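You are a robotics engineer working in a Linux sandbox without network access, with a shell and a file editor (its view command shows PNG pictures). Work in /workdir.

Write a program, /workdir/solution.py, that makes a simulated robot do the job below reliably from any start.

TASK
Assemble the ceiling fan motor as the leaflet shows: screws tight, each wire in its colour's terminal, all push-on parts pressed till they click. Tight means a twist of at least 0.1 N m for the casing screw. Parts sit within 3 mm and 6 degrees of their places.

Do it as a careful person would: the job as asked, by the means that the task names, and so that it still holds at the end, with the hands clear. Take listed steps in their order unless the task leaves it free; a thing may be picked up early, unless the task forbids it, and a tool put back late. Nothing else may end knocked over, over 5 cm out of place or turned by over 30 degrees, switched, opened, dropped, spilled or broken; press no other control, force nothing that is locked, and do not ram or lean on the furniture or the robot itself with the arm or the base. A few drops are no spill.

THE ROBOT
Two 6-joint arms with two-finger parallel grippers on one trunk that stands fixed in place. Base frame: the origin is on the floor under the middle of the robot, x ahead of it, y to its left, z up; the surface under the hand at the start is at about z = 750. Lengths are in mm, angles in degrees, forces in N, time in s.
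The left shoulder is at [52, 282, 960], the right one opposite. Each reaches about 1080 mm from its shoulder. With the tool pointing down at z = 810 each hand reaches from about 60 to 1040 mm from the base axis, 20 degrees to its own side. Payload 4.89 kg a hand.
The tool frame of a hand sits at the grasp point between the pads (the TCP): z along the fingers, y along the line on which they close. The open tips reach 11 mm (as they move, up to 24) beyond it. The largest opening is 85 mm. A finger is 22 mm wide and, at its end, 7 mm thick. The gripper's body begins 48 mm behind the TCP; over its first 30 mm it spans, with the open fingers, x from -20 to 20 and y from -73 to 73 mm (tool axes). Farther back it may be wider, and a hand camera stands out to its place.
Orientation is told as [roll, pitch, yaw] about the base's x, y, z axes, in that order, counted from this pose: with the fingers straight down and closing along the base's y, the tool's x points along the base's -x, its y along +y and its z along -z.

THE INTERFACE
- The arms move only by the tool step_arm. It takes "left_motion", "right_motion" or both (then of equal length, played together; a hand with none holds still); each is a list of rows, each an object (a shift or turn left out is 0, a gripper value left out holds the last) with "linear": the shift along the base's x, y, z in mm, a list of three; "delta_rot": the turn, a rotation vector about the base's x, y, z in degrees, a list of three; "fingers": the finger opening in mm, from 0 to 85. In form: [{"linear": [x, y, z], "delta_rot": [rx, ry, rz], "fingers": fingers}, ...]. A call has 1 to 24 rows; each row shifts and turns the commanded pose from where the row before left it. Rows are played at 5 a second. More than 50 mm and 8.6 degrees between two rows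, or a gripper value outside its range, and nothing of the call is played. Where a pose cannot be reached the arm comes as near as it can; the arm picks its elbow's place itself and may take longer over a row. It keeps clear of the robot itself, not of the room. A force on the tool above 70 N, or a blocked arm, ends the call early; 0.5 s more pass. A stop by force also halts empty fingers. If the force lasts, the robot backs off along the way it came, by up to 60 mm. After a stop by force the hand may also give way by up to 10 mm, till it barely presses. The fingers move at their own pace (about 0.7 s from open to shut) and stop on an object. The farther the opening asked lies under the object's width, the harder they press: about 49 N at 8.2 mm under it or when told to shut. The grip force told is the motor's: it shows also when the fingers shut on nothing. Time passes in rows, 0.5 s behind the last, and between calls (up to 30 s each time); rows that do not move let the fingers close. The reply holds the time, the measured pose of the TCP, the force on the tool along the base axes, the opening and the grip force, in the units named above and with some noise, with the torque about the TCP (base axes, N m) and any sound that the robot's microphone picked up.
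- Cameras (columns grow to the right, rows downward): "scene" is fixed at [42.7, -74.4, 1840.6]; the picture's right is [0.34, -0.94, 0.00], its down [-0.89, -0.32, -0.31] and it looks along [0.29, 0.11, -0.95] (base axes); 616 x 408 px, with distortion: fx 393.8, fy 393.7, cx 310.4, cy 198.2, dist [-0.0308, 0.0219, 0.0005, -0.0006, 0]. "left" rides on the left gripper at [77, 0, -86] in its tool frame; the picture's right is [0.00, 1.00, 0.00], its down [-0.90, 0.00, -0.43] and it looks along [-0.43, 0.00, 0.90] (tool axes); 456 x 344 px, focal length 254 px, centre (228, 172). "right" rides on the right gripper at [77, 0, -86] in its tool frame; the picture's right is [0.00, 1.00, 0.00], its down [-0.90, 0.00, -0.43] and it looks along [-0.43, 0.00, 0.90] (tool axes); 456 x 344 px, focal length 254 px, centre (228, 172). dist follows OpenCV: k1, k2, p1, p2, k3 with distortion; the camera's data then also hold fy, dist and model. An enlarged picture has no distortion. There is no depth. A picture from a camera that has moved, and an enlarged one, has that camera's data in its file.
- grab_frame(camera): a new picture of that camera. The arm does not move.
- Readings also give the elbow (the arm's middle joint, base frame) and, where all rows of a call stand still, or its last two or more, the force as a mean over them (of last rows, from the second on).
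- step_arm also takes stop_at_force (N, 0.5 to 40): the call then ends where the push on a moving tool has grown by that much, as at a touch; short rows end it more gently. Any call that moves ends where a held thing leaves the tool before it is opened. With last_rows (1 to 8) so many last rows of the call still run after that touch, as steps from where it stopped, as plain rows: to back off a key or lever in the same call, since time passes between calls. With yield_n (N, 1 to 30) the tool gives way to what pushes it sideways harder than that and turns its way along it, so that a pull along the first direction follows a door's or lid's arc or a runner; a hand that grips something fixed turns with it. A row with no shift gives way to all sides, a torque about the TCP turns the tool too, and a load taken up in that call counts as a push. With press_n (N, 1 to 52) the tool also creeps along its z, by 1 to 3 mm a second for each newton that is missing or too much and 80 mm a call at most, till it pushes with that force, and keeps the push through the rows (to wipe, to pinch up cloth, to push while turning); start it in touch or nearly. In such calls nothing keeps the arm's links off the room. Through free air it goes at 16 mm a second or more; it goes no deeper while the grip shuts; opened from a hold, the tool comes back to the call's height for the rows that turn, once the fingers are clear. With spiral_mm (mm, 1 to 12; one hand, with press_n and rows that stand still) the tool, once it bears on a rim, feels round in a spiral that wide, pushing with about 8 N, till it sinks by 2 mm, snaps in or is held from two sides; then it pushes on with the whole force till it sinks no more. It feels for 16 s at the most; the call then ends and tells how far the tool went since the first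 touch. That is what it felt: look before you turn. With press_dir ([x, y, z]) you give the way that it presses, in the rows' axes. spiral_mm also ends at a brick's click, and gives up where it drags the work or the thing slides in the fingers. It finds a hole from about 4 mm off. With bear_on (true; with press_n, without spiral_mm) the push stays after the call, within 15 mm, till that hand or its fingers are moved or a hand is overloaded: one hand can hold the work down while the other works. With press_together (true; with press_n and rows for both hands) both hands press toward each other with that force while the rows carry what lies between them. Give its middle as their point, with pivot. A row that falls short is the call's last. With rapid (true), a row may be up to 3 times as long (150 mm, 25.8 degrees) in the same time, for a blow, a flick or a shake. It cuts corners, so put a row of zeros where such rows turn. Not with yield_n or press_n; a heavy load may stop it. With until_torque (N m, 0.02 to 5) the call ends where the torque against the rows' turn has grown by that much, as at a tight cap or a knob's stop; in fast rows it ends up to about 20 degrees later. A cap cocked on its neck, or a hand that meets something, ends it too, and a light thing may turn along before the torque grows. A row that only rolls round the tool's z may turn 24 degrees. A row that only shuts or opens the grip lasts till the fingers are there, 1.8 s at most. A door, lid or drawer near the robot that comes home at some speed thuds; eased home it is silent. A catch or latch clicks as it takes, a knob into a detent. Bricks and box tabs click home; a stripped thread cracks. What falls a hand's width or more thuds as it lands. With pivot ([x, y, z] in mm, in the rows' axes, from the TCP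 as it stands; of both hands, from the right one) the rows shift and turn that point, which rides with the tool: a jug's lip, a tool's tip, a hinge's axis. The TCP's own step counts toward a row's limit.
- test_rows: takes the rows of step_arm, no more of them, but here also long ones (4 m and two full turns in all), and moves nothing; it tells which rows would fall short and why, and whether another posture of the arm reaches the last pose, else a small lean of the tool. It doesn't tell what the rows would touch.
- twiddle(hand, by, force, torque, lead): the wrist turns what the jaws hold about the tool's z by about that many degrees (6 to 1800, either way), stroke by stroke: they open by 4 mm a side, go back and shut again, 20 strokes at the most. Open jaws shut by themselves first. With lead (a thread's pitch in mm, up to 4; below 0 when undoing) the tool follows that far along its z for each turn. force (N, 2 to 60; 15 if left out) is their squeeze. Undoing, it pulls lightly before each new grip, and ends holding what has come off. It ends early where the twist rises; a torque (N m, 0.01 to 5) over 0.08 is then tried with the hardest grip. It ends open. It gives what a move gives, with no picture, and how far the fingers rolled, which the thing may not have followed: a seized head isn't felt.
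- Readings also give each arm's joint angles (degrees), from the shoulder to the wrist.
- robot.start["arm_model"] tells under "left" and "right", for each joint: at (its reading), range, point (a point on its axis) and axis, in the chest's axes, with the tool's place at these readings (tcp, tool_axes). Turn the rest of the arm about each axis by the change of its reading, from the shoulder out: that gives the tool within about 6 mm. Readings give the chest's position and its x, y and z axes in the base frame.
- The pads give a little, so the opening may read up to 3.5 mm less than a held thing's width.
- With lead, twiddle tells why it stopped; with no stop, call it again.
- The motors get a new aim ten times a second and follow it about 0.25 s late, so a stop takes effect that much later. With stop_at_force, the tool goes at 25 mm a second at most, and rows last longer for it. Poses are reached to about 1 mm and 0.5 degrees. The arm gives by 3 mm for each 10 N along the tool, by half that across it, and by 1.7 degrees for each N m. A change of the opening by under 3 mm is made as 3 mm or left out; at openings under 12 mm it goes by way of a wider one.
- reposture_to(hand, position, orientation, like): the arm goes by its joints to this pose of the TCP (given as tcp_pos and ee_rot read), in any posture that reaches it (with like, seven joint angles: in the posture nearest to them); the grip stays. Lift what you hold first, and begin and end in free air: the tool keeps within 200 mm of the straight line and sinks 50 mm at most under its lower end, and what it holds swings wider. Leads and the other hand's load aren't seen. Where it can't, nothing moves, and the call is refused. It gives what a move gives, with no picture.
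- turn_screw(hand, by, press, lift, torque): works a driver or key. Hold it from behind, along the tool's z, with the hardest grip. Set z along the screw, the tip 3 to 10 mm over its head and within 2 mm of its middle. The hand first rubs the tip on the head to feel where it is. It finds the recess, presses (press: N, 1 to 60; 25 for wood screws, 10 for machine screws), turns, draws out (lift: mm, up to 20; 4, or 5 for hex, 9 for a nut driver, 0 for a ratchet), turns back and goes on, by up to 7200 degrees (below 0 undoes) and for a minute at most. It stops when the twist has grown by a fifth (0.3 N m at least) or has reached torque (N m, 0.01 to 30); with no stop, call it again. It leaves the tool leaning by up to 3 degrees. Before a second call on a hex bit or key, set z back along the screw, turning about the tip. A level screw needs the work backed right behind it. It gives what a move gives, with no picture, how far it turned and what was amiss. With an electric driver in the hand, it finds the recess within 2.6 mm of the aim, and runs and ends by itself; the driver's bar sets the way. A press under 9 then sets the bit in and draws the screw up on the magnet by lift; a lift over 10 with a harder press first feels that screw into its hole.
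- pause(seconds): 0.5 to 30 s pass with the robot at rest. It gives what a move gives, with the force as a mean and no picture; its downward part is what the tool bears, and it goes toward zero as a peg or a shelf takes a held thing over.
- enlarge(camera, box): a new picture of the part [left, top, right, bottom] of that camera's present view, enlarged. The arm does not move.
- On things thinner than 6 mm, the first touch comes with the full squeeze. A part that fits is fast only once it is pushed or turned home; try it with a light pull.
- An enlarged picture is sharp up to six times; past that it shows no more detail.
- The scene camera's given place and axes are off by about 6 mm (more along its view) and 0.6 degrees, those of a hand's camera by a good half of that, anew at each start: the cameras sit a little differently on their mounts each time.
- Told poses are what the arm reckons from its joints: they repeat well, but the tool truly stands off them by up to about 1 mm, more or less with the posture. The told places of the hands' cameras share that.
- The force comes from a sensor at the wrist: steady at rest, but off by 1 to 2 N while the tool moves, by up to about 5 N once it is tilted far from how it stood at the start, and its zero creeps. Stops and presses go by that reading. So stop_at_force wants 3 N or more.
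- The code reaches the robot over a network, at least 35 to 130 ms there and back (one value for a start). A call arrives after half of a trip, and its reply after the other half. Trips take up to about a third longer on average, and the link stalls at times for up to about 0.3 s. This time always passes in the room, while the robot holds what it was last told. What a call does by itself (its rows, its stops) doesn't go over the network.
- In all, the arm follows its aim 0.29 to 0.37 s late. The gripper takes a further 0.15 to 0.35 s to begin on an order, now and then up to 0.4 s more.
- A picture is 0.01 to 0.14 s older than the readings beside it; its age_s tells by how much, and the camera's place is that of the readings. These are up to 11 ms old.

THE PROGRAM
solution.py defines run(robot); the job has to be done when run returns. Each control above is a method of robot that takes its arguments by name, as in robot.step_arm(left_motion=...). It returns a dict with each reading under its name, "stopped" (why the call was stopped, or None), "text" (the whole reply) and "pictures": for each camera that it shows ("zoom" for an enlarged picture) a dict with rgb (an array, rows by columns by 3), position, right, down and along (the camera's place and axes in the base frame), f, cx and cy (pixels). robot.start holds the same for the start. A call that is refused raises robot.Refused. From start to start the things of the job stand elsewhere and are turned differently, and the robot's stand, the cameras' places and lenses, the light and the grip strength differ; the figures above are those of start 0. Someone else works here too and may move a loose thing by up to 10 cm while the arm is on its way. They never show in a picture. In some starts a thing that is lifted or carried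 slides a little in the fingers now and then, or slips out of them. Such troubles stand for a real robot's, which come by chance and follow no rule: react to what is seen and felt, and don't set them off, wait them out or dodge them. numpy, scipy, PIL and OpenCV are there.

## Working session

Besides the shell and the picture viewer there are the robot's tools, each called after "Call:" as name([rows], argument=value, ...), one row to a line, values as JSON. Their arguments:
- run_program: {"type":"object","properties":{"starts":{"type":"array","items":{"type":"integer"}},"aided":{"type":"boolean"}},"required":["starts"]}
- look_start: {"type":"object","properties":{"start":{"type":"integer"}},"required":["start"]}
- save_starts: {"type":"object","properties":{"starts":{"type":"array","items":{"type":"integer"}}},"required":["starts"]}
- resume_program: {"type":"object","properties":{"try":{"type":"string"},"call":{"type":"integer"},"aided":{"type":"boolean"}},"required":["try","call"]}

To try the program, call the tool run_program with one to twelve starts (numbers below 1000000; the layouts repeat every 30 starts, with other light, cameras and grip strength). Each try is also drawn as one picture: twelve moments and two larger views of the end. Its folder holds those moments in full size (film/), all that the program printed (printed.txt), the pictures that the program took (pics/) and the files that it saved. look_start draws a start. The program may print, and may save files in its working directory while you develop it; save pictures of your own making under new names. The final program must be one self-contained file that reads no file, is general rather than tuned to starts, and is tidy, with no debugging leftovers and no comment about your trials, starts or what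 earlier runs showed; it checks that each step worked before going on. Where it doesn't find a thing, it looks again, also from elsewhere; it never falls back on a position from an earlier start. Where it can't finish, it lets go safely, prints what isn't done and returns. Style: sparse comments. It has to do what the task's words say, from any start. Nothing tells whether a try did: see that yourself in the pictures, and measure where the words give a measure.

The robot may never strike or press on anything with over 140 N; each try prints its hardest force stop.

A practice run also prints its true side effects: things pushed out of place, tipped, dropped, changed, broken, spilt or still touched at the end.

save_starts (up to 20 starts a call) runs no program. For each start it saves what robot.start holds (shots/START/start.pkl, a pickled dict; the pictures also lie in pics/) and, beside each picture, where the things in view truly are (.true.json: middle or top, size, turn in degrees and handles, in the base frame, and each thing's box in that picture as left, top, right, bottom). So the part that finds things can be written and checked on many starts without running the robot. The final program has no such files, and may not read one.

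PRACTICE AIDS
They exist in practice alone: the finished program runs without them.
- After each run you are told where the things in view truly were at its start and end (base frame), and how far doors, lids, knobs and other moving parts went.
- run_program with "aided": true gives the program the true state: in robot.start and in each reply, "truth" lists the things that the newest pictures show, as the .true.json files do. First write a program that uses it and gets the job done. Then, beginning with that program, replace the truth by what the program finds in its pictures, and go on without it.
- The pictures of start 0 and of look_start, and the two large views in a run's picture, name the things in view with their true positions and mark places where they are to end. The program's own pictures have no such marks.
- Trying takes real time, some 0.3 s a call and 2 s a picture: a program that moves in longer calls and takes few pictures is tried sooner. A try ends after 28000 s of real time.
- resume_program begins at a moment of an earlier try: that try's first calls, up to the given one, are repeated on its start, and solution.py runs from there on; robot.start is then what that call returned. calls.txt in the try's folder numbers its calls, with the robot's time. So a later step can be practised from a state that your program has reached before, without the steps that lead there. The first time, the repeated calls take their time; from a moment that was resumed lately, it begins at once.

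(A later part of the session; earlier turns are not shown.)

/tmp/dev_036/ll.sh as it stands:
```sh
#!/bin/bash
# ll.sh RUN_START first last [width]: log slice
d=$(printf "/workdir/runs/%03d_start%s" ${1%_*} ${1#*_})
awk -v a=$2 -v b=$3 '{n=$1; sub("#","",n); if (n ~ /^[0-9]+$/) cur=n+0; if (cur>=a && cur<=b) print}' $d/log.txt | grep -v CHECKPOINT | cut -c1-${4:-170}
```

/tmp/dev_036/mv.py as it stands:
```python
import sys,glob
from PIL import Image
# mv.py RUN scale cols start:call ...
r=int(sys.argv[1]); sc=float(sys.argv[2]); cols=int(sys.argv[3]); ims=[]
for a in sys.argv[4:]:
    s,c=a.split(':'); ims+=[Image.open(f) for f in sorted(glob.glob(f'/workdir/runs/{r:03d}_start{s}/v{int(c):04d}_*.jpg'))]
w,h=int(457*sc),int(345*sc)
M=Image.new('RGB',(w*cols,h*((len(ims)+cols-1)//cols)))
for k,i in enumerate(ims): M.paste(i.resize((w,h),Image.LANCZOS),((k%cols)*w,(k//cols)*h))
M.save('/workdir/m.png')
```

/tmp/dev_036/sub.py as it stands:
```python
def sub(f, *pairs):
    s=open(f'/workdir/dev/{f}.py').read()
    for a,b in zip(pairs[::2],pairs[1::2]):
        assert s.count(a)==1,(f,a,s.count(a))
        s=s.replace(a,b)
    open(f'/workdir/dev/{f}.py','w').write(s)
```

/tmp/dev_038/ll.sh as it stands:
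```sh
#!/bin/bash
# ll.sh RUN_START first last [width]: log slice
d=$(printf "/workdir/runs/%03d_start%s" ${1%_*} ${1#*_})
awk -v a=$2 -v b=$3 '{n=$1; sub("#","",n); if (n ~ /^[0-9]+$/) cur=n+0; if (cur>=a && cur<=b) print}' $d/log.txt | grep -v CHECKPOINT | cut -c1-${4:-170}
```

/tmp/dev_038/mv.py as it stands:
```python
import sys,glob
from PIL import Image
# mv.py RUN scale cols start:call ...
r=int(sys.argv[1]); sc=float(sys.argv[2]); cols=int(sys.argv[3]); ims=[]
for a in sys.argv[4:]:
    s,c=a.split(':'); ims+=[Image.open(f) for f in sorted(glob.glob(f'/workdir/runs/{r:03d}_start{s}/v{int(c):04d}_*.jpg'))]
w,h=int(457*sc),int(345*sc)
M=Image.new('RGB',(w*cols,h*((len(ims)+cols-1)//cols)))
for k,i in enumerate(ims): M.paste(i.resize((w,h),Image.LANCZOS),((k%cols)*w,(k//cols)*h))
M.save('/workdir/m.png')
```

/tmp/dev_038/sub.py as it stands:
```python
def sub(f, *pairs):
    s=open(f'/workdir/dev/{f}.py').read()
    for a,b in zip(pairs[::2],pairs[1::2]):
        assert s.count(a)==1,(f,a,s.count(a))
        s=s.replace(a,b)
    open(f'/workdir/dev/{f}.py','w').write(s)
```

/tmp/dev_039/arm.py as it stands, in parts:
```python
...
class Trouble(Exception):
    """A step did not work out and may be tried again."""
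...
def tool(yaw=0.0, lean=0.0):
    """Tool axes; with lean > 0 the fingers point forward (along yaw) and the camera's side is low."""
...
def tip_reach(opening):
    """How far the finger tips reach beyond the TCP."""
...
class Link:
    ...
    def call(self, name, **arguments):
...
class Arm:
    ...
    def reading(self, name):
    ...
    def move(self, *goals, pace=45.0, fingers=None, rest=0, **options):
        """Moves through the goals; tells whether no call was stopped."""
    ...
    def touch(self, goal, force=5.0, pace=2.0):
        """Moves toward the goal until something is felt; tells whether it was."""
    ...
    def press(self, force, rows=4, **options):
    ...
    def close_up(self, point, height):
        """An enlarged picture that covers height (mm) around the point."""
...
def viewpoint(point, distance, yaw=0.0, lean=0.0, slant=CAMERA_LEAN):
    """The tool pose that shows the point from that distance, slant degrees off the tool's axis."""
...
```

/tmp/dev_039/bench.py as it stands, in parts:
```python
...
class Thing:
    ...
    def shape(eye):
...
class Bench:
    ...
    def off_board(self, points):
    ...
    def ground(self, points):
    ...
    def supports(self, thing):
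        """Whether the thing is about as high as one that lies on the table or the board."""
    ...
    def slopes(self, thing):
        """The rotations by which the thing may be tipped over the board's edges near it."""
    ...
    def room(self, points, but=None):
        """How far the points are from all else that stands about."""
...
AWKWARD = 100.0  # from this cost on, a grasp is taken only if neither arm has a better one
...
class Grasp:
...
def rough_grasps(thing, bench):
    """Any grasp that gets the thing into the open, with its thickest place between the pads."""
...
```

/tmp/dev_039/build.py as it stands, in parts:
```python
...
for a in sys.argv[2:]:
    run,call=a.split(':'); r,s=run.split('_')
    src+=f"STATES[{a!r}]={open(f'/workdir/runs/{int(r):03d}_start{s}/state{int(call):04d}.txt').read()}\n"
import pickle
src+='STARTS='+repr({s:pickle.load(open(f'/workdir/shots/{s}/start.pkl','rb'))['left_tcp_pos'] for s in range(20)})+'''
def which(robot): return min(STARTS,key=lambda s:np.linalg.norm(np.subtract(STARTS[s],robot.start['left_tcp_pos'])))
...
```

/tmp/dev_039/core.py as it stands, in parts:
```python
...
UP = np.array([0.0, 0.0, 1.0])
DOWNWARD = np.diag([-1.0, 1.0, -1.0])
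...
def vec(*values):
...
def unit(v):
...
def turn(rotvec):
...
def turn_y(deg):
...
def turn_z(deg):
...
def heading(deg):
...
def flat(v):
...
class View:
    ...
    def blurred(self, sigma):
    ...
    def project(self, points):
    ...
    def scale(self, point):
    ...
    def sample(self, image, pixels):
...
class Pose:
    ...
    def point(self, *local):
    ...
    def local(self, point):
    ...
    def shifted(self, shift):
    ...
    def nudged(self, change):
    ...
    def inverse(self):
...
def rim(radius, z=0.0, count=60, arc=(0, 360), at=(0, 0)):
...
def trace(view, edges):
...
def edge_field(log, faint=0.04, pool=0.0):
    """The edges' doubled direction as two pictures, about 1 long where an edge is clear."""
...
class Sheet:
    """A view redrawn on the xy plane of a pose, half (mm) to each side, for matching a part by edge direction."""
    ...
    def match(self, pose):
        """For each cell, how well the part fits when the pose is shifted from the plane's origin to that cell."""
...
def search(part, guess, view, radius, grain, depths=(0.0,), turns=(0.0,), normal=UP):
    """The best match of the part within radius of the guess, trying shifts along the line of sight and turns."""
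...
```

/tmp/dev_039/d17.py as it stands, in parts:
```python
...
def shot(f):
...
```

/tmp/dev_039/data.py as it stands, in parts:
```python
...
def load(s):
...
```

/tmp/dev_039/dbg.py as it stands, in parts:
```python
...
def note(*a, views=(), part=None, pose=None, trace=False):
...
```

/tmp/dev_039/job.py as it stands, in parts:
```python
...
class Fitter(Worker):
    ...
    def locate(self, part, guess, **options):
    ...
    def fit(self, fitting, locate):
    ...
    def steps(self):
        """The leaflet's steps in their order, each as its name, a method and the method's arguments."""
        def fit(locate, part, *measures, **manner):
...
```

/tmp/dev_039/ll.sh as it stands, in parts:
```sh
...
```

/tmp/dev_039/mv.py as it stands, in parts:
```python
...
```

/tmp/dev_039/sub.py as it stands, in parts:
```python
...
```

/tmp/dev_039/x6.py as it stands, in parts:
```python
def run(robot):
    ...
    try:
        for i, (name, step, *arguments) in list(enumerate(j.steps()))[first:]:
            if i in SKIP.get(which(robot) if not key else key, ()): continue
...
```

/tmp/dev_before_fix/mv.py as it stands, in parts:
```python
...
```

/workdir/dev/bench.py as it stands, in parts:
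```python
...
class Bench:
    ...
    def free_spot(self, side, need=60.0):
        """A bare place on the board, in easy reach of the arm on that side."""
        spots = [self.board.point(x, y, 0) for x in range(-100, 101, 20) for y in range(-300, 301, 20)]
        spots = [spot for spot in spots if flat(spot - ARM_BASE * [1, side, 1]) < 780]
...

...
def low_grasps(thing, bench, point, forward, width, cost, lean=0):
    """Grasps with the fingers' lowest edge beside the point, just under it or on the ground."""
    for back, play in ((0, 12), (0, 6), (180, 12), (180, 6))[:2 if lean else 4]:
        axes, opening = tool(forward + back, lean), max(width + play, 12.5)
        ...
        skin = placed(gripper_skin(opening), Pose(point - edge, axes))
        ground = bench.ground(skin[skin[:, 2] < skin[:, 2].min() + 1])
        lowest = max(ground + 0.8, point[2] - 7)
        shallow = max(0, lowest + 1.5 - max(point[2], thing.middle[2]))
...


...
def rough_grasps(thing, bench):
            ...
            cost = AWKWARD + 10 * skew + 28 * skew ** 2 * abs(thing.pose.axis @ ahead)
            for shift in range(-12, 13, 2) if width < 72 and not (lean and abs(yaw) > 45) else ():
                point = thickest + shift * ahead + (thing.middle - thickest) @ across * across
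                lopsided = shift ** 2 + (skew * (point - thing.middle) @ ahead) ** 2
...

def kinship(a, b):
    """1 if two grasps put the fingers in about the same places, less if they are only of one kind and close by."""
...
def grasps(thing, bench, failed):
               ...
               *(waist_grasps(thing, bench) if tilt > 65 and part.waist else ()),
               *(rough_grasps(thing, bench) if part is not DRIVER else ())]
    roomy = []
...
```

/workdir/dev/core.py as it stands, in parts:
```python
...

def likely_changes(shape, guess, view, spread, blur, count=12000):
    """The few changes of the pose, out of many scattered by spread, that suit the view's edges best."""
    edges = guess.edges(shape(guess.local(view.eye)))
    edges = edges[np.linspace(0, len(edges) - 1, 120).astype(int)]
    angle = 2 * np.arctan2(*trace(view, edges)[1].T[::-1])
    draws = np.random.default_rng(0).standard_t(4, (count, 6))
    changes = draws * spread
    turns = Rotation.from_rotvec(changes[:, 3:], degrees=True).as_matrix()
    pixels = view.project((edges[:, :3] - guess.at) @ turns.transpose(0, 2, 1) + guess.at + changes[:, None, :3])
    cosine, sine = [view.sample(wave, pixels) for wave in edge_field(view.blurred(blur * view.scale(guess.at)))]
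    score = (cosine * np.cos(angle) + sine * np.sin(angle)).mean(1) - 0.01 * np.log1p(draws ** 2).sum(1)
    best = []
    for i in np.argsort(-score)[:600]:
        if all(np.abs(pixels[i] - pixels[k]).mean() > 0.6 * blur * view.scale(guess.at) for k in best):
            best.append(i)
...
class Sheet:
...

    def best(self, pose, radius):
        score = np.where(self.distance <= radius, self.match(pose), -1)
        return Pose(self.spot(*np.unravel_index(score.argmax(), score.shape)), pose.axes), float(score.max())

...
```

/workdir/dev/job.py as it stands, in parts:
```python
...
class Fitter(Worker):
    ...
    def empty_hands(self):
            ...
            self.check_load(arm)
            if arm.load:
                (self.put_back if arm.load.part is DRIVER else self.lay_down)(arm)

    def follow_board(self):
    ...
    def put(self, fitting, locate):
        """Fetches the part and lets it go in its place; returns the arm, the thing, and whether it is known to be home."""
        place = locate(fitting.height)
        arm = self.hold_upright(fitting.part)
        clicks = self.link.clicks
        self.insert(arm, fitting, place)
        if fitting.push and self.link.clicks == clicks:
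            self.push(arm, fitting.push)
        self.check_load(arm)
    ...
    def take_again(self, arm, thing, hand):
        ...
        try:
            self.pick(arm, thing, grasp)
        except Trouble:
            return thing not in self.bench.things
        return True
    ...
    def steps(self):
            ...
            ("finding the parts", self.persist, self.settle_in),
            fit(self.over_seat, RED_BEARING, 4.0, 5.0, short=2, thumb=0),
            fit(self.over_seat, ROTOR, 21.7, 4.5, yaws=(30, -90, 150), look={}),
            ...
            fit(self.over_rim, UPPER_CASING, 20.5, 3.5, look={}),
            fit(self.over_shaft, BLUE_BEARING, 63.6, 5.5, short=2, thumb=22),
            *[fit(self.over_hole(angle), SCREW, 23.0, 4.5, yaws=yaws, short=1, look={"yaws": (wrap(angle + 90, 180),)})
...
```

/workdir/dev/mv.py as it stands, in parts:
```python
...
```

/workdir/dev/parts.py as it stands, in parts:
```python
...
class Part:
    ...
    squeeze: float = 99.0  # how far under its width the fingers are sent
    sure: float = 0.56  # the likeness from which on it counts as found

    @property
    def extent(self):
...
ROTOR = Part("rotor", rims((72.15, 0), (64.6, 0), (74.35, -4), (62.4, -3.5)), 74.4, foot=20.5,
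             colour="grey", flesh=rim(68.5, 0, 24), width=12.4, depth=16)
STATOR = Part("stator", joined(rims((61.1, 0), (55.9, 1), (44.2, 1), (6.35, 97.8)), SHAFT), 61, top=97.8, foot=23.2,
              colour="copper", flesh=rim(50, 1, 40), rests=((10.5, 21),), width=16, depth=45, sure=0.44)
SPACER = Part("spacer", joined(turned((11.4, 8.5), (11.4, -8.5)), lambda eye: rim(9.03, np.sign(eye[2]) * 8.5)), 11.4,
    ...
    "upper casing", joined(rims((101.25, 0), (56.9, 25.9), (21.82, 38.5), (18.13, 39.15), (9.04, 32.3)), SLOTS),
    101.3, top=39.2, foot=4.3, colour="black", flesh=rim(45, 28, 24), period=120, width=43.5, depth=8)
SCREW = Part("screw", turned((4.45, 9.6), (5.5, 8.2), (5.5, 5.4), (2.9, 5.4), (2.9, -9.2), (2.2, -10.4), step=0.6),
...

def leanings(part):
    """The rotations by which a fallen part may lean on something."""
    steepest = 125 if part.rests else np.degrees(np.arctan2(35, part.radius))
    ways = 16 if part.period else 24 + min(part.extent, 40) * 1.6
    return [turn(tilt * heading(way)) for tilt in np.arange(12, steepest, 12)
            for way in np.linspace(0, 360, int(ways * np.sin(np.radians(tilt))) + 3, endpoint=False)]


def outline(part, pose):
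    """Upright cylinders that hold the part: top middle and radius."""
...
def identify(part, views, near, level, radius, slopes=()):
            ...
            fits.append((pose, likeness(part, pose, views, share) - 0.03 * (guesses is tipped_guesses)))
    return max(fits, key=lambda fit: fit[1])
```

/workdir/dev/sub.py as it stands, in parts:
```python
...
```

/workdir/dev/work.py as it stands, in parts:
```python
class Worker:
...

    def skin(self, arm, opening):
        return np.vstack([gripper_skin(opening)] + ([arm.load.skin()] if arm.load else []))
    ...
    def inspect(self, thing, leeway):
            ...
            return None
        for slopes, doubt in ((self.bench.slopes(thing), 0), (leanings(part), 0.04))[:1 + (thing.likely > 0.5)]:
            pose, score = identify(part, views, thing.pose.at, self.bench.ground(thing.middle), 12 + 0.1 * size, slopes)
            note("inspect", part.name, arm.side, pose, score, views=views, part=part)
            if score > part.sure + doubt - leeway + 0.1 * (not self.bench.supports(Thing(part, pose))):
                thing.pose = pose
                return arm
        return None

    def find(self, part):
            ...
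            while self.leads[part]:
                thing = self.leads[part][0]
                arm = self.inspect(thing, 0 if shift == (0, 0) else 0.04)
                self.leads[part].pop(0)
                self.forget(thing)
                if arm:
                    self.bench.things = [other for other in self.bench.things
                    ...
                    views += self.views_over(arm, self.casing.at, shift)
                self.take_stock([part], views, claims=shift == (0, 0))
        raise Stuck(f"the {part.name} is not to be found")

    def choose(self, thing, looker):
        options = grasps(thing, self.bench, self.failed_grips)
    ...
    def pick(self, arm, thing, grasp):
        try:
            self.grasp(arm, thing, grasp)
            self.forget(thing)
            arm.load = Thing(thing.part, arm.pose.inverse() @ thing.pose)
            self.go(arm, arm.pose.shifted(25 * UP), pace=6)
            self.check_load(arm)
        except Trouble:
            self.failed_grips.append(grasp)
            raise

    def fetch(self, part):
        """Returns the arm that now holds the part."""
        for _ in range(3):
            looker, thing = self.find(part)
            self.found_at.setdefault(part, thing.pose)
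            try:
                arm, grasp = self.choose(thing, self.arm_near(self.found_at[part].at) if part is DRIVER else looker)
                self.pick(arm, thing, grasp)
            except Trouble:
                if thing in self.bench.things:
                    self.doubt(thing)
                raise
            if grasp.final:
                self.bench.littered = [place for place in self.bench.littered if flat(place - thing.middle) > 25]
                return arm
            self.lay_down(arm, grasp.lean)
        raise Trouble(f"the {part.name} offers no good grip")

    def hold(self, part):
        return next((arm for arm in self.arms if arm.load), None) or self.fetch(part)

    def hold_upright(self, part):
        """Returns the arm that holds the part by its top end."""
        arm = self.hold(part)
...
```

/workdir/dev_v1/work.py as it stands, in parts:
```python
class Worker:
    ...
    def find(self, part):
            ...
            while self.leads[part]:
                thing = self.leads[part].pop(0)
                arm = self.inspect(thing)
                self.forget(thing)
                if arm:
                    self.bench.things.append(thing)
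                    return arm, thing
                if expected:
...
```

View /workdir/m.png

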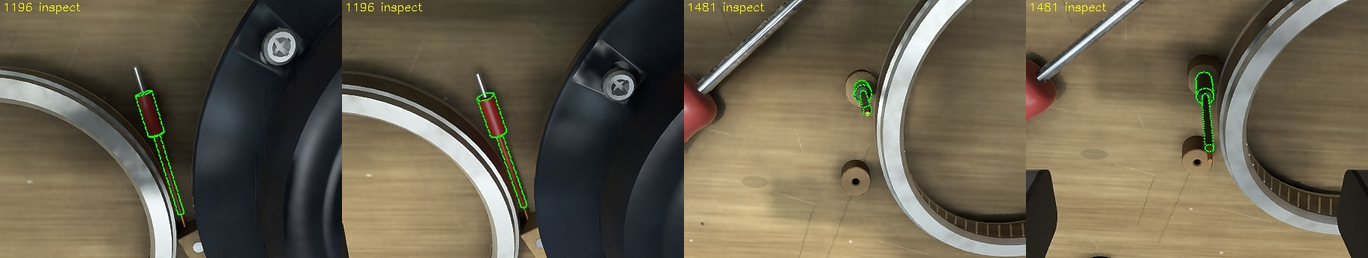

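```bash
cd /workdir && cat > /tmp/e.py <<'E'
exec(open('dev/sub.py').read())
sub('core','''def likely_changes(shape, guess, view, spread, blur, count=12000):
    """The few changes of the pose, out of many scattered by spread, that suit the view's edges best."""
    edges = guess.edges(shape(guess.local(view.eye)))
    edges = edges[np.linspace(0, len(edges) - 1, 120).astype(int)]
    angle = 2 * np.arctan2(*trace(view, edges)[1].T[::-1])
    draws = np.random.default_rng(0).standard_t(4, (count, 6))
    changes = draws * spread
    turns = Rotation.from_rotvec(changes[:, 3:], degrees=True).as_matrix()
    pixels = view.project((edges[:, :3] - guess.at) @ turns.transpose(0, 2, 1) + guess.at + changes[:, None, :3])
    cosine, sine = [view.sample(wave, pixels) for wave in edge_field(view.blurred(blur * view.scale(guess.at)))]
    score = (cosine * np.cos(angle) + sine * np.sin(angle)).mean(1) - 0.01 * np.log1p(draws ** 2).sum(1)
    best = []
    for i in np.argsort(-score)[:600]:
''','''def rate_changes(shape, guess, view, changes, blur):
    """For each change of the pose, how well the shape then runs with the view's edges, and its pixels."""
    edges = guess.edges(shape(guess.local(view.eye)))
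    edges = edges[np.linspace(0, len(edges) - 1, 120).astype(int)]
    angle = 2 * np.arctan2(*trace(view, edges)[1].T[::-1])
    turns = Rotation.from_rotvec(changes[:, 3:], degrees=True).as_matrix()
    pixels = view.project((edges[:, :3] - guess.at) @ turns.transpose(0, 2, 1) + guess.at + changes[:, None, :3])
    cosine, sine = [view.sample(wave, pixels) for wave in edge_field(view.blurred(blur * view.scale(guess.at)))]
    return (cosine * np.cos(angle) + sine * np.sin(angle)).mean(1), pixels


def home_in(shape, pose, views, grain):
    """Brings a rough pose near the views' edges by ever finer scatters of changes."""
    draws = np.random.default_rng(0)
    for size, blur in ((1, 2), (0.5, 1.4), (0.25, 1), (0.12, 0.6)):
        changes = draws.standard_t(4, (3000, 6)) * size * vec(2 * grain, 2 * grain, 4, 7, 7, 3)
        pose = pose.nudged(changes[sum(rate_changes(shape, pose, view, changes, blur * grain)[0] for view in views).argmax()])
    return pose


def likely_changes(shape, guess, view, spread, blur):
    """The few changes of the pose, out of many scattered by spread, that suit the view's edges best."""
    draws = np.random.default_rng(0).standard_t(4, (12000, 6))
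    changes = draws * spread
    score, pixels = rate_changes(shape, guess, view, changes, blur)
    best = []
    for i in np.argsort(0.01 * np.log1p(draws ** 2).sum(1) - score)[:600]:
''',
'''    def best(self, pose, radius):
        score = np.where(self.distance <= radius, self.match(pose), -1)
''','''    def best(self, pose, radius, bonus=0.0):
        score = np.where(self.distance <= radius, self.match(pose) + bonus, -1)
''')
sub('parts','''def leanings(part):
    """The rotations by which a fallen part may lean on something."""
    steepest = 125 if part.rests else np.degrees(np.arctan2(35, part.radius))
    ways = 16 if part.period else 24 + min(part.extent, 40) * 1.6
    return [turn(tilt * heading(way)) for tilt in np.arange(12, steepest, 12)
            for way in np.linspace(0, 360, int(ways * np.sin(np.radians(tilt))) + 3, endpoint=False)]


''','',
'''flesh=rim(68.5, 0, 24), width=12.4, depth=16)''','''flesh=rim(68.5, 0, 24), width=12.4, depth=16, sure=0.68)''',
'''    return max(fits, key=lambda fit: fit[1])
''','''    return max(fits, key=lambda fit: fit[1])


def leanings(part):
    """The rotations by which a fallen round part may lean on something."""
    steepest = 125 if part.rests else np.degrees(np.arctan2(45, part.radius))
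    ways = 24 + min(part.extent, 40) * 1.6
    return [turn(tilt * heading(way)) for tilt in np.arange(12, steepest, 12)
            for way in np.linspace(0, 360, int(ways * np.sin(np.radians(tilt))) + 3, endpoint=False)]


def identify_fallen(part, views, near, level, radius):
    """Like identify, for a part that may lean on other things or lie on top of them."""
    grain = 0.35 + part.extent / 70
    sight = unit(near - views[0].eye)
    slack = np.ones((2 * int(3.5 / grain) + 1,) * 2, np.uint8)
    attitudes = [turn_z(angle) for angle in part.turns(0, grain)] + ([] if part.period else leanings(part))
    guesses, fits = [], []
    for height in min(part.foot, part.radius) + np.arange(0, 66, 13):
        plane = Pose(near + sight * (level + height - near[2]) / sight[2])
        first, second = [Sheet(view, part, plane, radius + 6, grain) for view in views]
        for pose in [Pose(plane.at, axes) for axes in attitudes]:
            guesses.append(first.best(pose, radius, cv2.dilate(second.match(pose), slack)))
    for pose, _ in sorted(guesses, key=lambda guess: -guess[1])[:12]:
        pose, share = pin_down(part, home_in(part.shape, pose, views, grain), views, 1, 8)
        fits.append((pose, likeness(part, pose, views, share) - 0.04))
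    return max(fits, key=lambda fit: fit[1])
''')
sub('work','''        for slopes, doubt in ((self.bench.slopes(thing), 0), (leanings(part), 0.04))[:1 + (thing.likely > 0.5)]:
            pose, score = identify(part, views, thing.pose.at, self.bench.ground(thing.middle), 12 + 0.1 * size, slopes)
            note("inspect", part.name, arm.side, pose, score, views=views, part=part)
            if score > part.sure + doubt - leeway + 0.1 * (not self.bench.supports(Thing(part, pose))):
                thing.pose = pose
                return arm
        return None
''','''        where = thing.pose.at, self.bench.ground(thing.middle), 12 + 0.1 * size
        pose, score = identify(part, views, *where, self.bench.slopes(thing))
        note("inspect", part.name, arm.side, pose, score, views=views, part=part)
        if score < max(part.sure, 0.56) and thing.likely > 0.5:
            pose, score = max((pose, score), identify_fallen(part, views, *where), key=lambda fit: fit[1])
            note("inspect", part.name, arm.side, pose, score, views=views, part=part)
        fitted = part is SCREW and pose.tilt < 8 and abs(flat(pose.at - self.casing.at) - BOLT_CIRCLE) < 3
        if fitted or score < part.sure - leeway + 0.1 * (not self.bench.supports(Thing(part, pose))):
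            return None
        thing.pose = pose
        return arm
''')
sub('bench','for y in range(-300, 301, 20)]','for y in range(-300, 221, 20)]')
sub('job','BLUE_BEARING, 63.6, 5.5','BLUE_BEARING, 63.6, 3.8','RED_BEARING, 4.0, 5.0','RED_BEARING, 4.0, 4.2')
E
python3 /tmp/e.py; cat > dev/t30.py <<'E'
exec(open('/workdir/dev/t29.py').read().split("if __name__")[0])
import collections
cv2.setNumThreads(1)
C=pickle.load(open('/tmp/cases.pkl','rb')); n=0; K=collections.Counter()
for c in C:
    part=byname[c['name']]; t=c['truth']
    there=bool(t and c['off']<20+.25*part.extent)
    if len(c['scores'])>1 or there:
        key=c['name'],there,len(c['scores']); K[key]+=1
        if K[key]>(3 if len(c['scores'])>1 else 1): continue
        n+=1
        if n%2!=int(sys.argv[1]): continue
        v=shot(c['f'])['views']; t0=time.process_time()
        p,s=identify_fallen(part,v,c['near']-(part.top-part.foot)/2*UP,762,12+.1*(2.1*part.extent+28))
        print(c['name'],'there' if there else 'NOT',c['f'][23:-4],c['scores'],'->',round(s,2),'off',t and round(c['off']),'err',t and round(np.linalg.norm(Thing(part,p).middle-t['centre'])),round(p.tilt),t and t['tilt'],round(time.process_time()-t0),'s',flush=True)
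E
export OMP_NUM_THREADS=1; (timeout 560 python3 dev/t30.py 0 > /tmp/o0 & timeout 560 python3 dev/t30.py 1 > /tmp/o1; wait); sort /tmp/o0 /tmp/o1
```

```text
169/d0167 rotor [0.25, 0.35] -> 0.8 off 6 err 1 0 0 9 s
169/d0224 rotor [0.27, 0.34] -> 0.78 off 13 err 1 0 0 9 s
169/d0684 upper casing [0.47, 0.57] -> 0.67 off 23 err 1 10 10 7 s
black wire NOT 150/d1218 [0.06, 0.15] -> 0.2 off 42 err 48 116 90 46 s
black wire there 150/d1191 [0.84] -> 0.8 off 2 err 2 0 0 45 s
blue bearing NOT 152/d0639 [0.01, 0.01] -> -0.02 off 57 err 57 61 0 12 s
blue bearing NOT 152/d0785 [0.04, 0.15] -> 0.1 off 33 err 44 37 0 12 s
blue bearing there 150/d0539 [0.96] -> 0.92 off 2 err 1 0 0 12 s
blue wire there 150/d1120 [0.79] -> 0.77 off 1 err 1 0 0 47 s
capacitor NOT 150/d0999 [0.17, 0.17] -> 0.11 off 31 err 16 8 90 34 s
capacitor there 150/d0976 [0.91] -> 0.87 off 1 err 0 91 90 34 s
red bearing NOT 150/d0103 [0.04, 0.04] -> 0.03 off 77 err 76 69 180 12 s
red bearing NOT 154/d0090 [0.01, 0.01] -> 0.01 off 56 err 32 93 0 12 s
red bearing there 150/d0078 [0.96] -> 0.92 off 3 err 0 0 0 12 s
red bearing there 153/d0097 [0.33, 0.83] -> 0.82 off 3 err 1 42 42 10 s
red wire there 150/d1051 [0.79] -> 0.77 off 2 err 1 0 0 47 s
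rotor NOT 150/d0170 [0.14, 0.23] -> 0.14 off 79 err 119 22 15 9 s
rotor NOT 152/d0158 [0.1, 0.18] -> 0.13 off 67 err 116 21 16 8 s
rotor NOT 152/d0230 [0.43, 0.44] -> 0.44 off 389 err 387 4 16 8 s
rotor there 150/d0145 [0.9] -> 0.88 off 2 err 0 0 0 9 s
rotor there 150/d0179 [0.36, 0.39] -> 0.8 off 2 err 0 15 15 9 s
rotor there 150/d0225 [0.42, 0.42] -> 0.81 off 15 err 0 15 15 9 s
rotor there 150/d0234 [0.32, 0.39] -> 0.82 off 4 err 0 15 15 9 s
rubber cap NOT 150/d1383 [0.26, 0.26] -> 0.13 off 39 err 21 93 0 27 s
rubber cap there 150/d1361 [0.9] -> 0.86 off 1 err 1 1 0 27 s
screw NOT 150/d0668 [0.29, 0.32] -> 0.25 off 27 err 13 101 79 33 s
screw NOT 152/d0971 [0.08, 0.08] -> 0.04 off 64 err 69 41 30 30 s
screw NOT 152/d1067 [0.29, 0.29] -> 0.23 off 45 err 79 99 79 31 s
screw there 150/d0597 [0.81] -> 0.77 off 10 err 1 79 79 33 s
screw there 152/d1250 [0.42, 0.48] -> 0.53 off 19 err 4 8 31 30 s
screw there 152/d1259 [0.54, 0.54] -> 0.51 off 7 err 3 13 31 32 s
spacer NOT 150/d0399 [0.14, 0.15] -> 0.12 off 30 err 17 87 90 24 s
spacer NOT 152/d0412 [0.22, 0.22] -> 0.12 off 58 err 55 69 0 22 s
spacer NOT 153/d0328 [0.18, 0.18] -> 0.13 off 79 err 94 111 0 22 s
spacer there 150/d0374 [0.88] -> 0.85 off 0 err 1 1 0 24 s
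stator NOT 150/d0333 [0.22, 0.22] -> 0.22 off 51 err 81 136 0 65 s
stator NOT 152/d0327 [0.1, 0.15] -> 0.08 off 77 err 89 96 0 59 s
stator there 150/d0307 [0.78] -> 0.75 off 6 err 1 0 0 64 s
stop collar NOT 152/d1564 [0.15, 0.23] -> 0.37 off 54 err 62 75 0 11 s
stop collar NOT 153/d0928 [0.16, 0.3] -> 0.46 off 105 err 119 81 0 13 s
stop collar there 150/d0858 [0.81] -> 0.79 off 3 err 0 0 0 13 s
terminal holder NOT 150/d0932 [0.04, 0.04] -> 0.09 off 34 err 18 15 10 12 s
terminal holder there 150/d0909 [0.8] -> 0.76 off 6 err 6 0 0 11 s
upper casing NOT 150/d0486 [0.24, 0.24] -> 0.2 off 56 err 81 10 2 7 s
upper casing NOT 153/d0444 [0.22, 0.23] -> 0.21 off 73 err 62 5 0 7 s
upper casing there 150/d0457 [0.82] -> 0.77 off 2 err 0 0 0 8 s
upper casing there 152/d0491 [0.44, 0.59] -> 0.64 off 32 err 1 10 10 7 s
upper casing there 152/d0500 [0.5, 0.7] -> 0.69 off 5 err 2 10 10 7 s
```

```bash
cd /workdir && cat > dev/t32.py <<'E'
import re,glob,collections,sys,numpy as np
D=collections.defaultdict(list)
for lg in sorted(glob.glob(f'/workdir/runs/{sys.argv[1]}_start*/log.txt')):
    name=None; prev=None
    for l in open(lg):
        m=re.match(r'#\d+ t\d+ pick ([a-z ]+) (left|right) <.*> ([\d.]+) [\d.]+ ([\d.]+)',l)
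        if m: name=m[1].split()[-1]; cost=float(m[4]); prev=None
        m=re.match(r' +(\d+) [LR](\d+) .*F\[(.*?)\] op([-\d.]+) g(\d+)(.*)',l)
        if m and name:
            if prev and m[2]=='5':
                F=np.array(m[3].split(','),float); D[name].append((np.hypot(*F[:2]),-F[2],prev-float(m[4])))
                if prev-float(m[4])>2 or 'stopped' in m[6]: print(lg[14:26],m[1],name,cost,prev,m[4],F,'stopped' in m[6])
                name=None
            prev=float(m[4]) if int(m[5])>3 else None
for k,v in D.items():
    v=np.array(v); print(k,len(v),'lat',np.sort(v[:,0])[-3:].round(1),'w',np.percentile(v[:,1],[0,50,100]).round(1))
E
python3 dev/t32.py '03[2689]'
```

```text
036_start45/ 120 rotor 3.45 12.4 0.0 [0.5 0.3 0.2] True
036_start47/ 375 bearing 0.0 34.8 23.7 [-0.5  0.2 -0.5] True
038_start125 106 rotor 0.0 12.3 0.0 [-0.7 -0.2 -0.6] True
038_start125 900 cap 0.0 22.4 21.1 [-1.1 -0.8 -1. ] True
039_start153 122 bearing 0.0 30.8 0.0 [ 0.2 -0.2 -0.5] True
039_start154 1241 wire 193.67 31.9 20.8 [ 5.5 -5.2 -3.7] True
039_start160 525 casing 0.0 42.4 31.5 [ 0.2  0.5 -0.4] True
039_start162 685 bearing 6.0 33.6 15.7 [ 1.1 -0.8  0.1] True
039_start169 1130 screwdriver 3.09 27.5 0.0 [-0.7 -0.9 -1.2] True
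bearing 104 lat [1.4 1.5 1.8] w [-0.5  0.6  1.9]
rotor 50 lat [1.1 1.3 1.4] w [-0.2  5.4  6.8]
stator 51 lat [1.3 1.3 1.5] w [10.3 11.7 12.8]
spacer 53 lat [1.4 1.6 2. ] w [-0.8  0.7  2.6]
casing 49 lat [1.3 1.9 2.4] w [0.4 4.3 5.4]
screw 141 lat [1.7 1.8 1.8] w [-2.   0.4  1.6]
screwdriver 43 lat [1.9 1.9 2.4] w [-0.8  1.   2.4]
collar 33 lat [1.6 1.7 1.9] w [-2.2  0.4  2.1]
holder 31 lat [1.4 1.7 1.7] w [-1.   0.5  2.5]
capacitor 33 lat [1.8 1.8 2.2] w [-2.1  0.6  1.9]
wire 77 lat [2.  2.1 7.6] w [-2.1  0.4  3.7]
cap 24 lat [1.9 2.1 2.3] w [-1.1  0.4  2.4]
```

```bash
cd /workdir && cat > /tmp/e.py <<'E'
exec(open('dev/sub.py').read())
sub('parts','''    sure: float = 0.56  # the likeness from which on it counts as found
''','''    sure: float = 0.56  # the likeness from which on it counts as found
    weight: float = 0.0
''','depth=16, sure=0.68)','depth=16, sure=0.68, weight=5.4)','depth=45, sure=0.44)','depth=45, sure=0.44, weight=11.7)','width=43.5, depth=8)','width=43.5, depth=8, weight=4.3)')
sub('work','''            self.grasp(arm, thing, grasp)
            self.forget(thing)
            arm.load = Thing(thing.part, arm.pose.inverse() @ thing.pose)
            self.go(arm, arm.pose.shifted(25 * UP), pace=6)
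            self.check_load(arm)
        except Trouble:
            self.failed_grips.append(grasp)
            raise
''','''            self.grasp(arm, thing, grasp)
            self.forget(thing)
            low, arm.load = arm.pose, Thing(thing.part, arm.pose.inverse() @ thing.pose)
            if not arm.shift(25 * UP, pace=6):
                arm.move(rest=3)
            self.check_load(arm)
            snagged = np.linalg.norm(arm.reading("force") + thing.part.weight * UP) > 8
            if snagged or (grasp.final and arm.opening < arm.held_width - 3):
                arm.touch(low)
                self.doubt(self.release(arm))
                raise Trouble(f"the {thing.part.name} does not come away freely")
        except Trouble:
            self.failed_grips.append(grasp)
            raise

    def drag(self, arm, thing, grasp):
        """Draws the thing into the open with the finger tips on it."""
        def openness(shift):
            return self.bench.room(thing.skin() + shift, thing) - max(0, self.bench.off_board(thing.middle + shift)[0] + 10)

        way = max((35 * heading(angle) for angle in range(0, 360, 30)), key=openness)
        note("drag", thing.part.name, arm.side, grasp.hand, way, grasp.cost)
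        self.failed_grips.append(grasp)
        self.travel(arm, grasp.hand, fingers=0, margin=8, rest=3)
        if arm.touch(grasp.hand.shifted(-8 * UP), 4):
            arm.press(4)
            start = arm.pose.at
            arm.shift(way, pace=3, press_n=4, stop_at_force=8)
            thing.pose = thing.pose.shifted(0.7 * (arm.pose.at - start))
        arm.shift(30 * UP, pace=10)
        self.doubt(thing)
''',
'''                self.pick(arm, thing, grasp)
            except Trouble:
                if thing in''','''                (self.pick if grasp.width else self.drag)(arm, thing, grasp)
            except Trouble:
                if thing in''',
'''            self.lay_down(arm, grasp.lean)
        raise''','''            if arm.load:
                self.lay_down(arm, grasp.lean)
        raise''',
'''                thing = self.leads[part][0]
                arm = self.inspect(thing, 0 if shift == (0, 0) else 0.04)
                self.leads[part].pop(0)
                self.forget(thing)
''','''                thing = self.leads[part].pop(0)
                try:
                    arm = self.inspect(thing, 0 if shift == (0, 0) else 0.04)
                finally:
                    self.forget(thing)
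''',
'''                self.take_stock([part], views, claims=shift == (0, 0))
        raise''','''                self.take_stock([part], views, claims=shift == (0, 0))
                if shift != (0, 0):
                    self.scan_motor(part)
        raise''',
'''    def skin(self, arm, opening):''','''    def scan_motor(self, part):
        """Notes where the part may have fallen onto the motor."""
        arm = next(self.stances(self.casing.at))[0]
        self.go(arm, *self.aloft(arm), viewpoint(self.casing.at, 340, slant=12), fingers=85, rest=1)
        view, grain = arm.close_up(self.casing.at, 230 + part.extent), max(0.9, part.extent / 30)
        hits = [search(part, Pose(self.bench.board.point(0, 0, perch + height), turn_y(tilt)), view, 100, grain,
                       turns=part.turns(tilt, grain)) for perch in (10, 33, 56) for tilt, height in postures(part)]
        note("motor", [(p.at.round(), round(s, 2)) for p, s in hits], views=[view])
        self.leads[part].append(Thing(part, *max(hits, key=lambda hit: hit[1])))

    def skin(self, arm, opening):''')
sub('bench','''        ground = bench.ground(skin[skin[:, 2] < skin[:, 2].min() + 1])
''','''        ground = perch if perch > bench.board.at[2] + 12 else bench.ground(skin[skin[:, 2] < skin[:, 2].min() + 1])
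''','''    for back, play in ((0, 12)''','''    perch = thing.skin()[:, 2].min()
    for back, play in ((0, 12)''',
'''            for shift in range(-12, 13, 2) if width < 72 and not (lean and abs(yaw) > 45) else ():
''','''            fits = width < min(72, 2 * thing.part.radius + 25) and not (lean and abs(yaw) > 45)
            for shift in np.linspace(-1, 1, 13) * max(12, 0.6 * thing.part.extent) if fits else ():
''',
'''def kinship(a, b):''','''def drags(thing):
    """The shut fingers set on top of the thing: the last resort where they find no room beside it."""
    return [Grasp(Pose(top + tip_reach(0) * UP, tool(yaw)), 0, 0, 5 * AWKWARD + flat(top - thing.middle), final=False)
            for top, _ in outline(thing.part, thing.pose) for yaw in range(-90, 90, 15)]


def kinship(a, b):''',
'''               *(rough_grasps(thing, bench) if part is not DRIVER else ())]''','''               *(rough_grasps(thing, bench) if part is not DRIVER else ()),
               *(drags(thing) if not part.weight else ())]''')
sub('job','''        place = locate(fitting.height)
        arm = self.hold_upright''','''        try:
            place = locate(fitting.height)
        except Miss:  # the part may have fallen onto its place and hide it
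            self.hold(fitting.part)
            place = locate(fitting.height)
        arm = self.hold_upright''')
E
python3 /tmp/e.py; ls runs/039_start158/state* runs/039_start160/state* runs/039_start167/state* runs/039_start152/state* runs/039_start169/state*| tr '\n' ' ' | sed 's/runs.039_start//g'; grep -E "^#" runs/039_start167/log.txt | grep -A4 "DROP stator"; dev/ll.sh 39_167 228 236 | head -20
```

```text
152/state0054.txt 152/state0121.txt 152/state0379.txt 152/state0443.txt 152/state0605.txt 152/state0880.txt 152/state1476.txt 152/state1510.txt 152/state1527.txt 152/state1591.txt 158/state0054.txt 158/state0274.txt 158/state0340.txt 158/state0425.txt 158/state0495.txt 158/state0592.txt 158/state0643.txt 158/state0727.txt 158/state0777.txt 158/state0789.txt 158/state0822.txt 158/state0845.txt 158/state0905.txt 160/state0054.txt 160/state0153.txt 160/state0362.txt 160/state0431.txt 160/state0501.txt 160/state0607.txt 160/state0672.txt 160/state0718.txt 160/state0813.txt 160/state0855.txt 160/state0868.txt 160/state0901.txt 160/state0924.txt 160/state1198.txt 160/state1204.txt 160/state1329.txt 160/state1480.txt 160/state1591.txt 160/state1668.txt 160/state1733.txt 160/state1757.txt 167/state0054.txt 167/state0131.txt 167/state0198.txt 169/state0054.txt 169/state0121.txt 169/state0574.txt 169/state0637.txt 169/state0715.txt 169/state0804.txt 169/state0849.txt 169/state0927.txt 169/state1111.txt 169/state1157.txt 169/state1180.txt 169/state1241.txt 169/state1307.txt 169/state1313.txt 169/state1574.txt 169/state1641.txt 169/state1710.txt 169/state1769.txt 169/state1775.txt #218 t307 DROP stator 9
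#223 t315 TROUBLE Trouble('the stator slipped out')
#228 t319 measure red bearing <413.5,10.1,777.8 t0.0 b0 y0.1> <413.3,10.2,778.5 t1.0 b4 y0.1> 0.26
#234 t324 measure red bearing <413.5,10.1,777.8 t0.0 b0 y0.1> <419.3,9.1,766.8 t1.0 b-92 y0.1> 0.24
#240 t331 measure red bearing <413.5,10.1,777.8 t0.0 b0 y0.1> <416.4,11.7,784.6 t1.6 b11 y0.1> 0.25
#228 t319 measure red bearing <413.5,10.1,777.8 t0.0 b0 y0.1> <413.3,10.2,778.5 t1.0 b4 y0.1> 0.26
   truth red-sealed bearing [414,12,772] z[767,777] tilt 0 yaw 1
  230 R1  p[416.5,10.0,847.7] r[-0.1,-0.2,0.0] F[0.0,-0.5,0.2] op85.0 g0 
  231 R9  f=85 p[461.6,58.2,862.4] r[-0.2,0.0,45.0] F[0.2,-0.9,-0.1] op85.0 g0 
  233 R6  f=85 p[415.5,13.2,845.2] r[0.3,0.1,44.9] F[0.0,-0.4,-0.4] op85.0 g0 
#234 t324 measure red bearing <413.5,10.1,777.8 t0.0 b0 y0.1> <419.3,9.1,766.8 t1.0 b-92 y0.1> 0.24
   truth red-sealed bearing [414,12,772] z[767,777] tilt 0 yaw 1
  236 R1  p[415.6,13.3,846.1] r[0.3,0.1,44.9] F[0.0,-0.6,-0.4] op85.0 g0 
```

```bash
cd /workdir && cat > /tmp/e.py <<'E'
exec(open('dev/sub.py').read())
sub('job','''        except Miss:  # the part may have fallen onto its place and hide it
            self.hold(fitting.part)
            place = locate(fitting.height)
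''','''        except Miss:
            if fitting.part.weight and fitting.part in self.found_at:  # it may have fallen there and hide its place
                self.lay_down(self.hold(fitting.part))
            raise
''')
sub('build','''    run,call=a.split(':'); r,s=run.split('_')
    src+=f"STATES[{a!r}]={open(f'/workdir/runs/{int(r):03d}_start{s}/state{int(call):04d}.txt').read()}\\n"
''','''    run,call=a.split(':'); r,s=run.split('_'); call,*t=call.split('@')
    src+=f"STATES[{a!r}]=list({open(f'/workdir/runs/{int(r):03d}_start{s}/state{int(call):04d}.txt').read()})\\n"
    if t: src+=f"STATES[{a!r}][2]={t[0]}\\n"
''')
E
python3 /tmp/e.py; sed -e 's/\[first:\]/[first:first+1]/' dev/x6.py > dev/x11.py; python3 dev/build.py x11.py 39_158:905@1387 39_167:198@315 39_160:924@1428 39_152:121@222 39_169:121@221; sed -n 220,224p runs/039_start167/calls.txt | cut -c1-150
```

```text
220 311.1 s step_arm
221 312.1 s step_arm
222 313.4 s step_arm
223 314.6 s step_arm
224 314.7 s test_rows
```

Call:
resume_program(try="039_start167", call=223, aided=true)

```text
start 167: the program ran to its end; ended at 483 s after 171 calls; force stops 0; side effects: none; picture: runs/040_start167/film.png
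truly, at the start (base frame, mm): fan rotor middle [474.0, -205.0, 773.0], turned -90.0 degrees; wound stator middle [304.0, -195.0, 828.0], turned -70.0 degrees; brass spacer middle [188.0, 381.0, 761.0], turned -89.0 degrees; upper fan casing middle [494.0, 355.0, 784.0], turned -8.0 degrees; stop collar middle [264.0, 160.0, 775.0], turned -90.0 degrees; red-sealed bearing middle [264.0, 355.0, 775.0], turned -90.0 degrees; blue-sealed bearing middle [264.0, 285.0, 775.0], turned -90.0 degrees; casing screw middle [281.0, 197.0, 766.0], turned 94.0 degrees; casing screw middle [192.0, 177.0, 754.0], turned 45.0 degrees; casing screw middle [261.0, 128.0, 766.0], turned -139.0 degrees; nylon terminal holder middle [246.0, -39.0, 771.0], turned 146.0 degrees; running capacitor middle [241.0, -329.0, 776.0], turned 3.0 degrees; red wire tail middle [424.0, -320.0, 798.0], turned -90.0 degrees; blue wire tail middle [334.0, -320.0, 798.0], turned -90.0 degrees; black wire tail middle [379.0, -320.0, 798.0], turned -90.0 degrees; rubber shaft cap middle [522.0, -406.0, 770.0], turned -86.0 degrees
truly, at the end (base frame, mm): fan rotor middle [414.0, 12.0, 785.0], turned -52.0 degrees; wound stator middle [426.0, 15.0, 833.0], turned -54.0 degrees; upper fan casing middle [494.0, 355.0, 784.0], turned -8.0 degrees; stop collar middle [264.0, 160.0, 775.0], turned -90.0 degrees; blue-sealed bearing middle [264.0, 285.0, 775.0], turned -90.0 degrees; casing screw middle [281.0, 197.0, 766.0], turned 94.0 degrees; casing screw middle [261.0, 128.0, 766.0], turned -139.0 degrees; nylon terminal holder middle [246.0, -39.0, 771.0], turned 146.0 degrees; running capacitor middle [241.0, -329.0, 776.0], turned 3.0 degrees; red wire tail middle [424.0, -320.0, 798.0], turned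 -90.0 degrees; blue wire tail middle [334.0, -320.0, 798.0], turned -90.0 degrees; black wire tail middle [379.0, -320.0, 798.0], turned -90.0 degrees; rubber shaft cap middle [522.0, -406.0, 770.0], turned -86.0 degrees
FAILED 3 stator Stuck('the red bearing is not where it should be')
```

```bash
cd /workdir && grep -E "^#|truth wound" runs/040_start167/log.txt | cut -c1-150 | head -24; python3 dev/mv.py 40 0.75 4 167:203
```

```text
#198 t0 STEP 3 stator
#203 t319 measure red bearing <413.5,10.1,777.8 t0.0 b0 y0.1> <415.1,9.8,775.1 t1.0 b62 y0.1> 0.21
#209 t324 measure red bearing <413.5,10.1,777.8 t0.0 b0 y0.1> <419.5,9.7,769.5 t0.7 b-165 y0.1> 0.23
#215 t331 measure red bearing <413.5,10.1,777.8 t0.0 b0 y0.1> <417.0,12.3,784.1 t2.1 b-24 y0.1> 0.24
#215 t331 TROUBLE Miss('the red bearing is not where it should be')
#221 t336 measure red bearing <413.5,10.1,777.8 t0.0 b0 y0.1> <419.7,11.8,753.3 t1.1 b-158 y0.1> 0.23
#227 t342 measure red bearing <413.5,10.1,777.8 t0.0 b0 y0.1> <416.0,8.4,766.6 t1.2 b95 y0.1> 0.22
#233 t349 measure red bearing <413.5,10.1,777.8 t0.0 b0 y0.1> <416.8,11.8,783.7 t2.0 b-39 y0.1> 0.25
#233 t349 TROUBLE Miss('the red bearing is not where it should be')
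#239 t354 measure red bearing <413.5,10.1,777.8 t0.0 b0 y0.1> <419.2,12.0,755.2 t0.1 b-137 y0.1> 0.23
#245 t360 measure red bearing <413.5,10.1,777.8 t0.0 b0 y0.1> <414.5,9.3,773.9 t0.3 b-146 y0.1> 0.19
#251 t366 measure red bearing <413.5,10.1,777.8 t0.0 b0 y0.1> <416.7,12.2,785.2 t0.8 b-55 y0.1> 0.24
#251 t366 TROUBLE Miss('the red bearing is not where it should be')
#255 t370 board [0.0,3.0,0.0] 0.89
#260 t374 measure red bearing <413.5,10.1,777.8 t0.0 b0 y0.1> <419.7,11.6,753.0 t1.1 b-120 y0.1> 0.22
#266 t380 measure red bearing <413.5,10.1,777.8 t0.0 b0 y0.1> <414.7,9.2,773.1 t0.5 b148 y0.1> 0.21
#272 t387 measure red bearing <413.5,10.1,777.8 t0.0 b0 y0.1> <416.1,13.0,787.2 t1.6 b-7 y0.1> 0.23
#272 t387 TROUBLE Miss('the red bearing is not where it should be')
#278 t392 measure red bearing <413.5,10.1,777.8 t0.0 b0 y0.1> <419.6,11.7,753.2 t0.4 b6 y0.1> 0.24
#284 t398 measure red bearing <413.5,10.1,777.8 t0.0 b0 y0.1> <416.7,15.3,760.4 t1.4 b-81 y0.1> 0.24
#290 t404 measure red bearing <413.5,10.1,777.8 t0.0 b0 y0.1> <417.0,11.9,784.2 t0.5 b-50 y0.1> 0.24
#290 t404 TROUBLE Miss('the red bearing is not where it should be')
#296 t410 measure red bearing <413.5,10.1,777.8 t0.0 b0 y0.1> <419.7,11.9,753.8 t0.5 b142 y0.1> 0.23
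#302 t415 measure red bearing <413.5,10.1,777.8 t0.0 b0 y0.1> <416.2,15.9,760.9 t0.5 b-89 y0.1> 0.21
```

View /workdir/m.png

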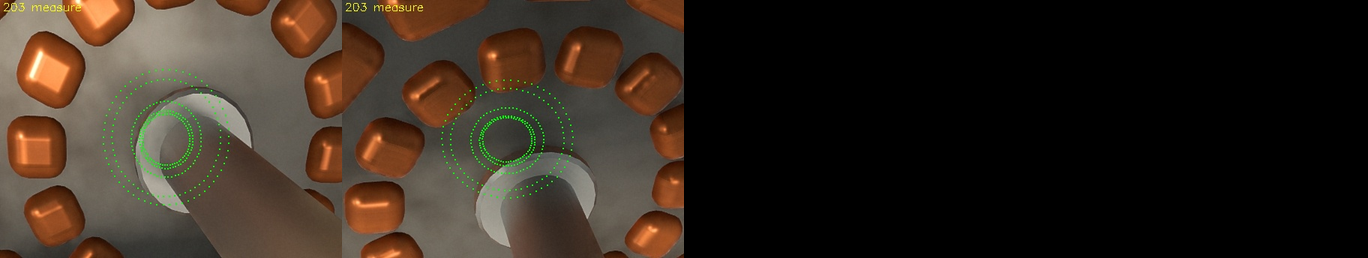

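```bash
cd /workdir && python3 - <<'E'
s=open('dev/x11.py').read()
s=s.replace("    try:\n","""    part = j.steps()[first][2].part
    lead = j.leads[part].pop(0); j.forget(lead); j.found_at[part] = lead.pose
    arm = min(j.arms, key=lambda a: a.pose.at[2])
    arm.load = Thing(part, Pose((part.top - part.depth + 24) * UP, DOWNWARD))
    try: j.check_load(arm)
    except Trouble: pass
    try:
""",1)
open('dev/x11.py','w').write(s)
E
python3 dev/build.py x11.py 39_158:905@1387 39_167:198@315 39_160:924@1428 39_152:121@222 39_169:121@221
```

```text
(no output)
```

Call:
resume_program(try="039_start167", call=223, aided=true)

```text
start 167: the program ran to its end; ended at 458 s after 73 calls; force stops 0; side effects: none; picture: runs/041_start167/film.png
truly, at the start (base frame, mm): fan rotor middle [474.0, -205.0, 773.0], turned -90.0 degrees; wound stator middle [304.0, -195.0, 828.0], turned -70.0 degrees; brass spacer middle [188.0, 381.0, 761.0], turned -89.0 degrees; upper fan casing middle [494.0, 355.0, 784.0], turned -8.0 degrees; stop collar middle [264.0, 160.0, 775.0], turned -90.0 degrees; red-sealed bearing middle [264.0, 355.0, 775.0], turned -90.0 degrees; blue-sealed bearing middle [264.0, 285.0, 775.0], turned -90.0 degrees; casing screw middle [281.0, 197.0, 766.0], turned 94.0 degrees; casing screw middle [192.0, 177.0, 754.0], turned 45.0 degrees; casing screw middle [261.0, 128.0, 766.0], turned -139.0 degrees; nylon terminal holder middle [246.0, -39.0, 771.0], turned 146.0 degrees; running capacitor middle [241.0, -329.0, 776.0], turned 3.0 degrees; red wire tail middle [424.0, -320.0, 798.0], turned -90.0 degrees; blue wire tail middle [334.0, -320.0, 798.0], turned -90.0 degrees; black wire tail middle [379.0, -320.0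, 798.0], turned -90.0 degrees; rubber shaft cap middle [522.0, -406.0, 770.0], turned -86.0 degrees
truly, at the end (base frame, mm): fan rotor middle [414.0, 12.0, 785.0], turned -52.0 degrees; wound stator middle [413.0, 12.0, 829.0], turned 21.0 degrees; upper fan casing middle [494.0, 355.0, 784.0], turned -8.0 degrees; stop collar middle [264.0, 160.0, 775.0], turned -90.0 degrees; blue-sealed bearing middle [264.0, 285.0, 775.0], turned -90.0 degrees; casing screw middle [281.0, 197.0, 766.0], turned 94.0 degrees; casing screw middle [261.0, 128.0, 766.0], turned -139.0 degrees; nylon terminal holder middle [246.0, -39.0, 771.0], turned 146.0 degrees; running capacitor middle [241.0, -329.0, 776.0], turned 3.0 degrees; red wire tail middle [424.0, -320.0, 798.0], turned -90.0 degrees; blue wire tail middle [334.0, -320.0, 798.0], turned -90.0 degrees; black wire tail middle [379.0, -320.0, 798.0], turned -90.0 degrees; rubber shaft cap middle [522.0, -406.0, 770.0], turned -86.0 degrees
```

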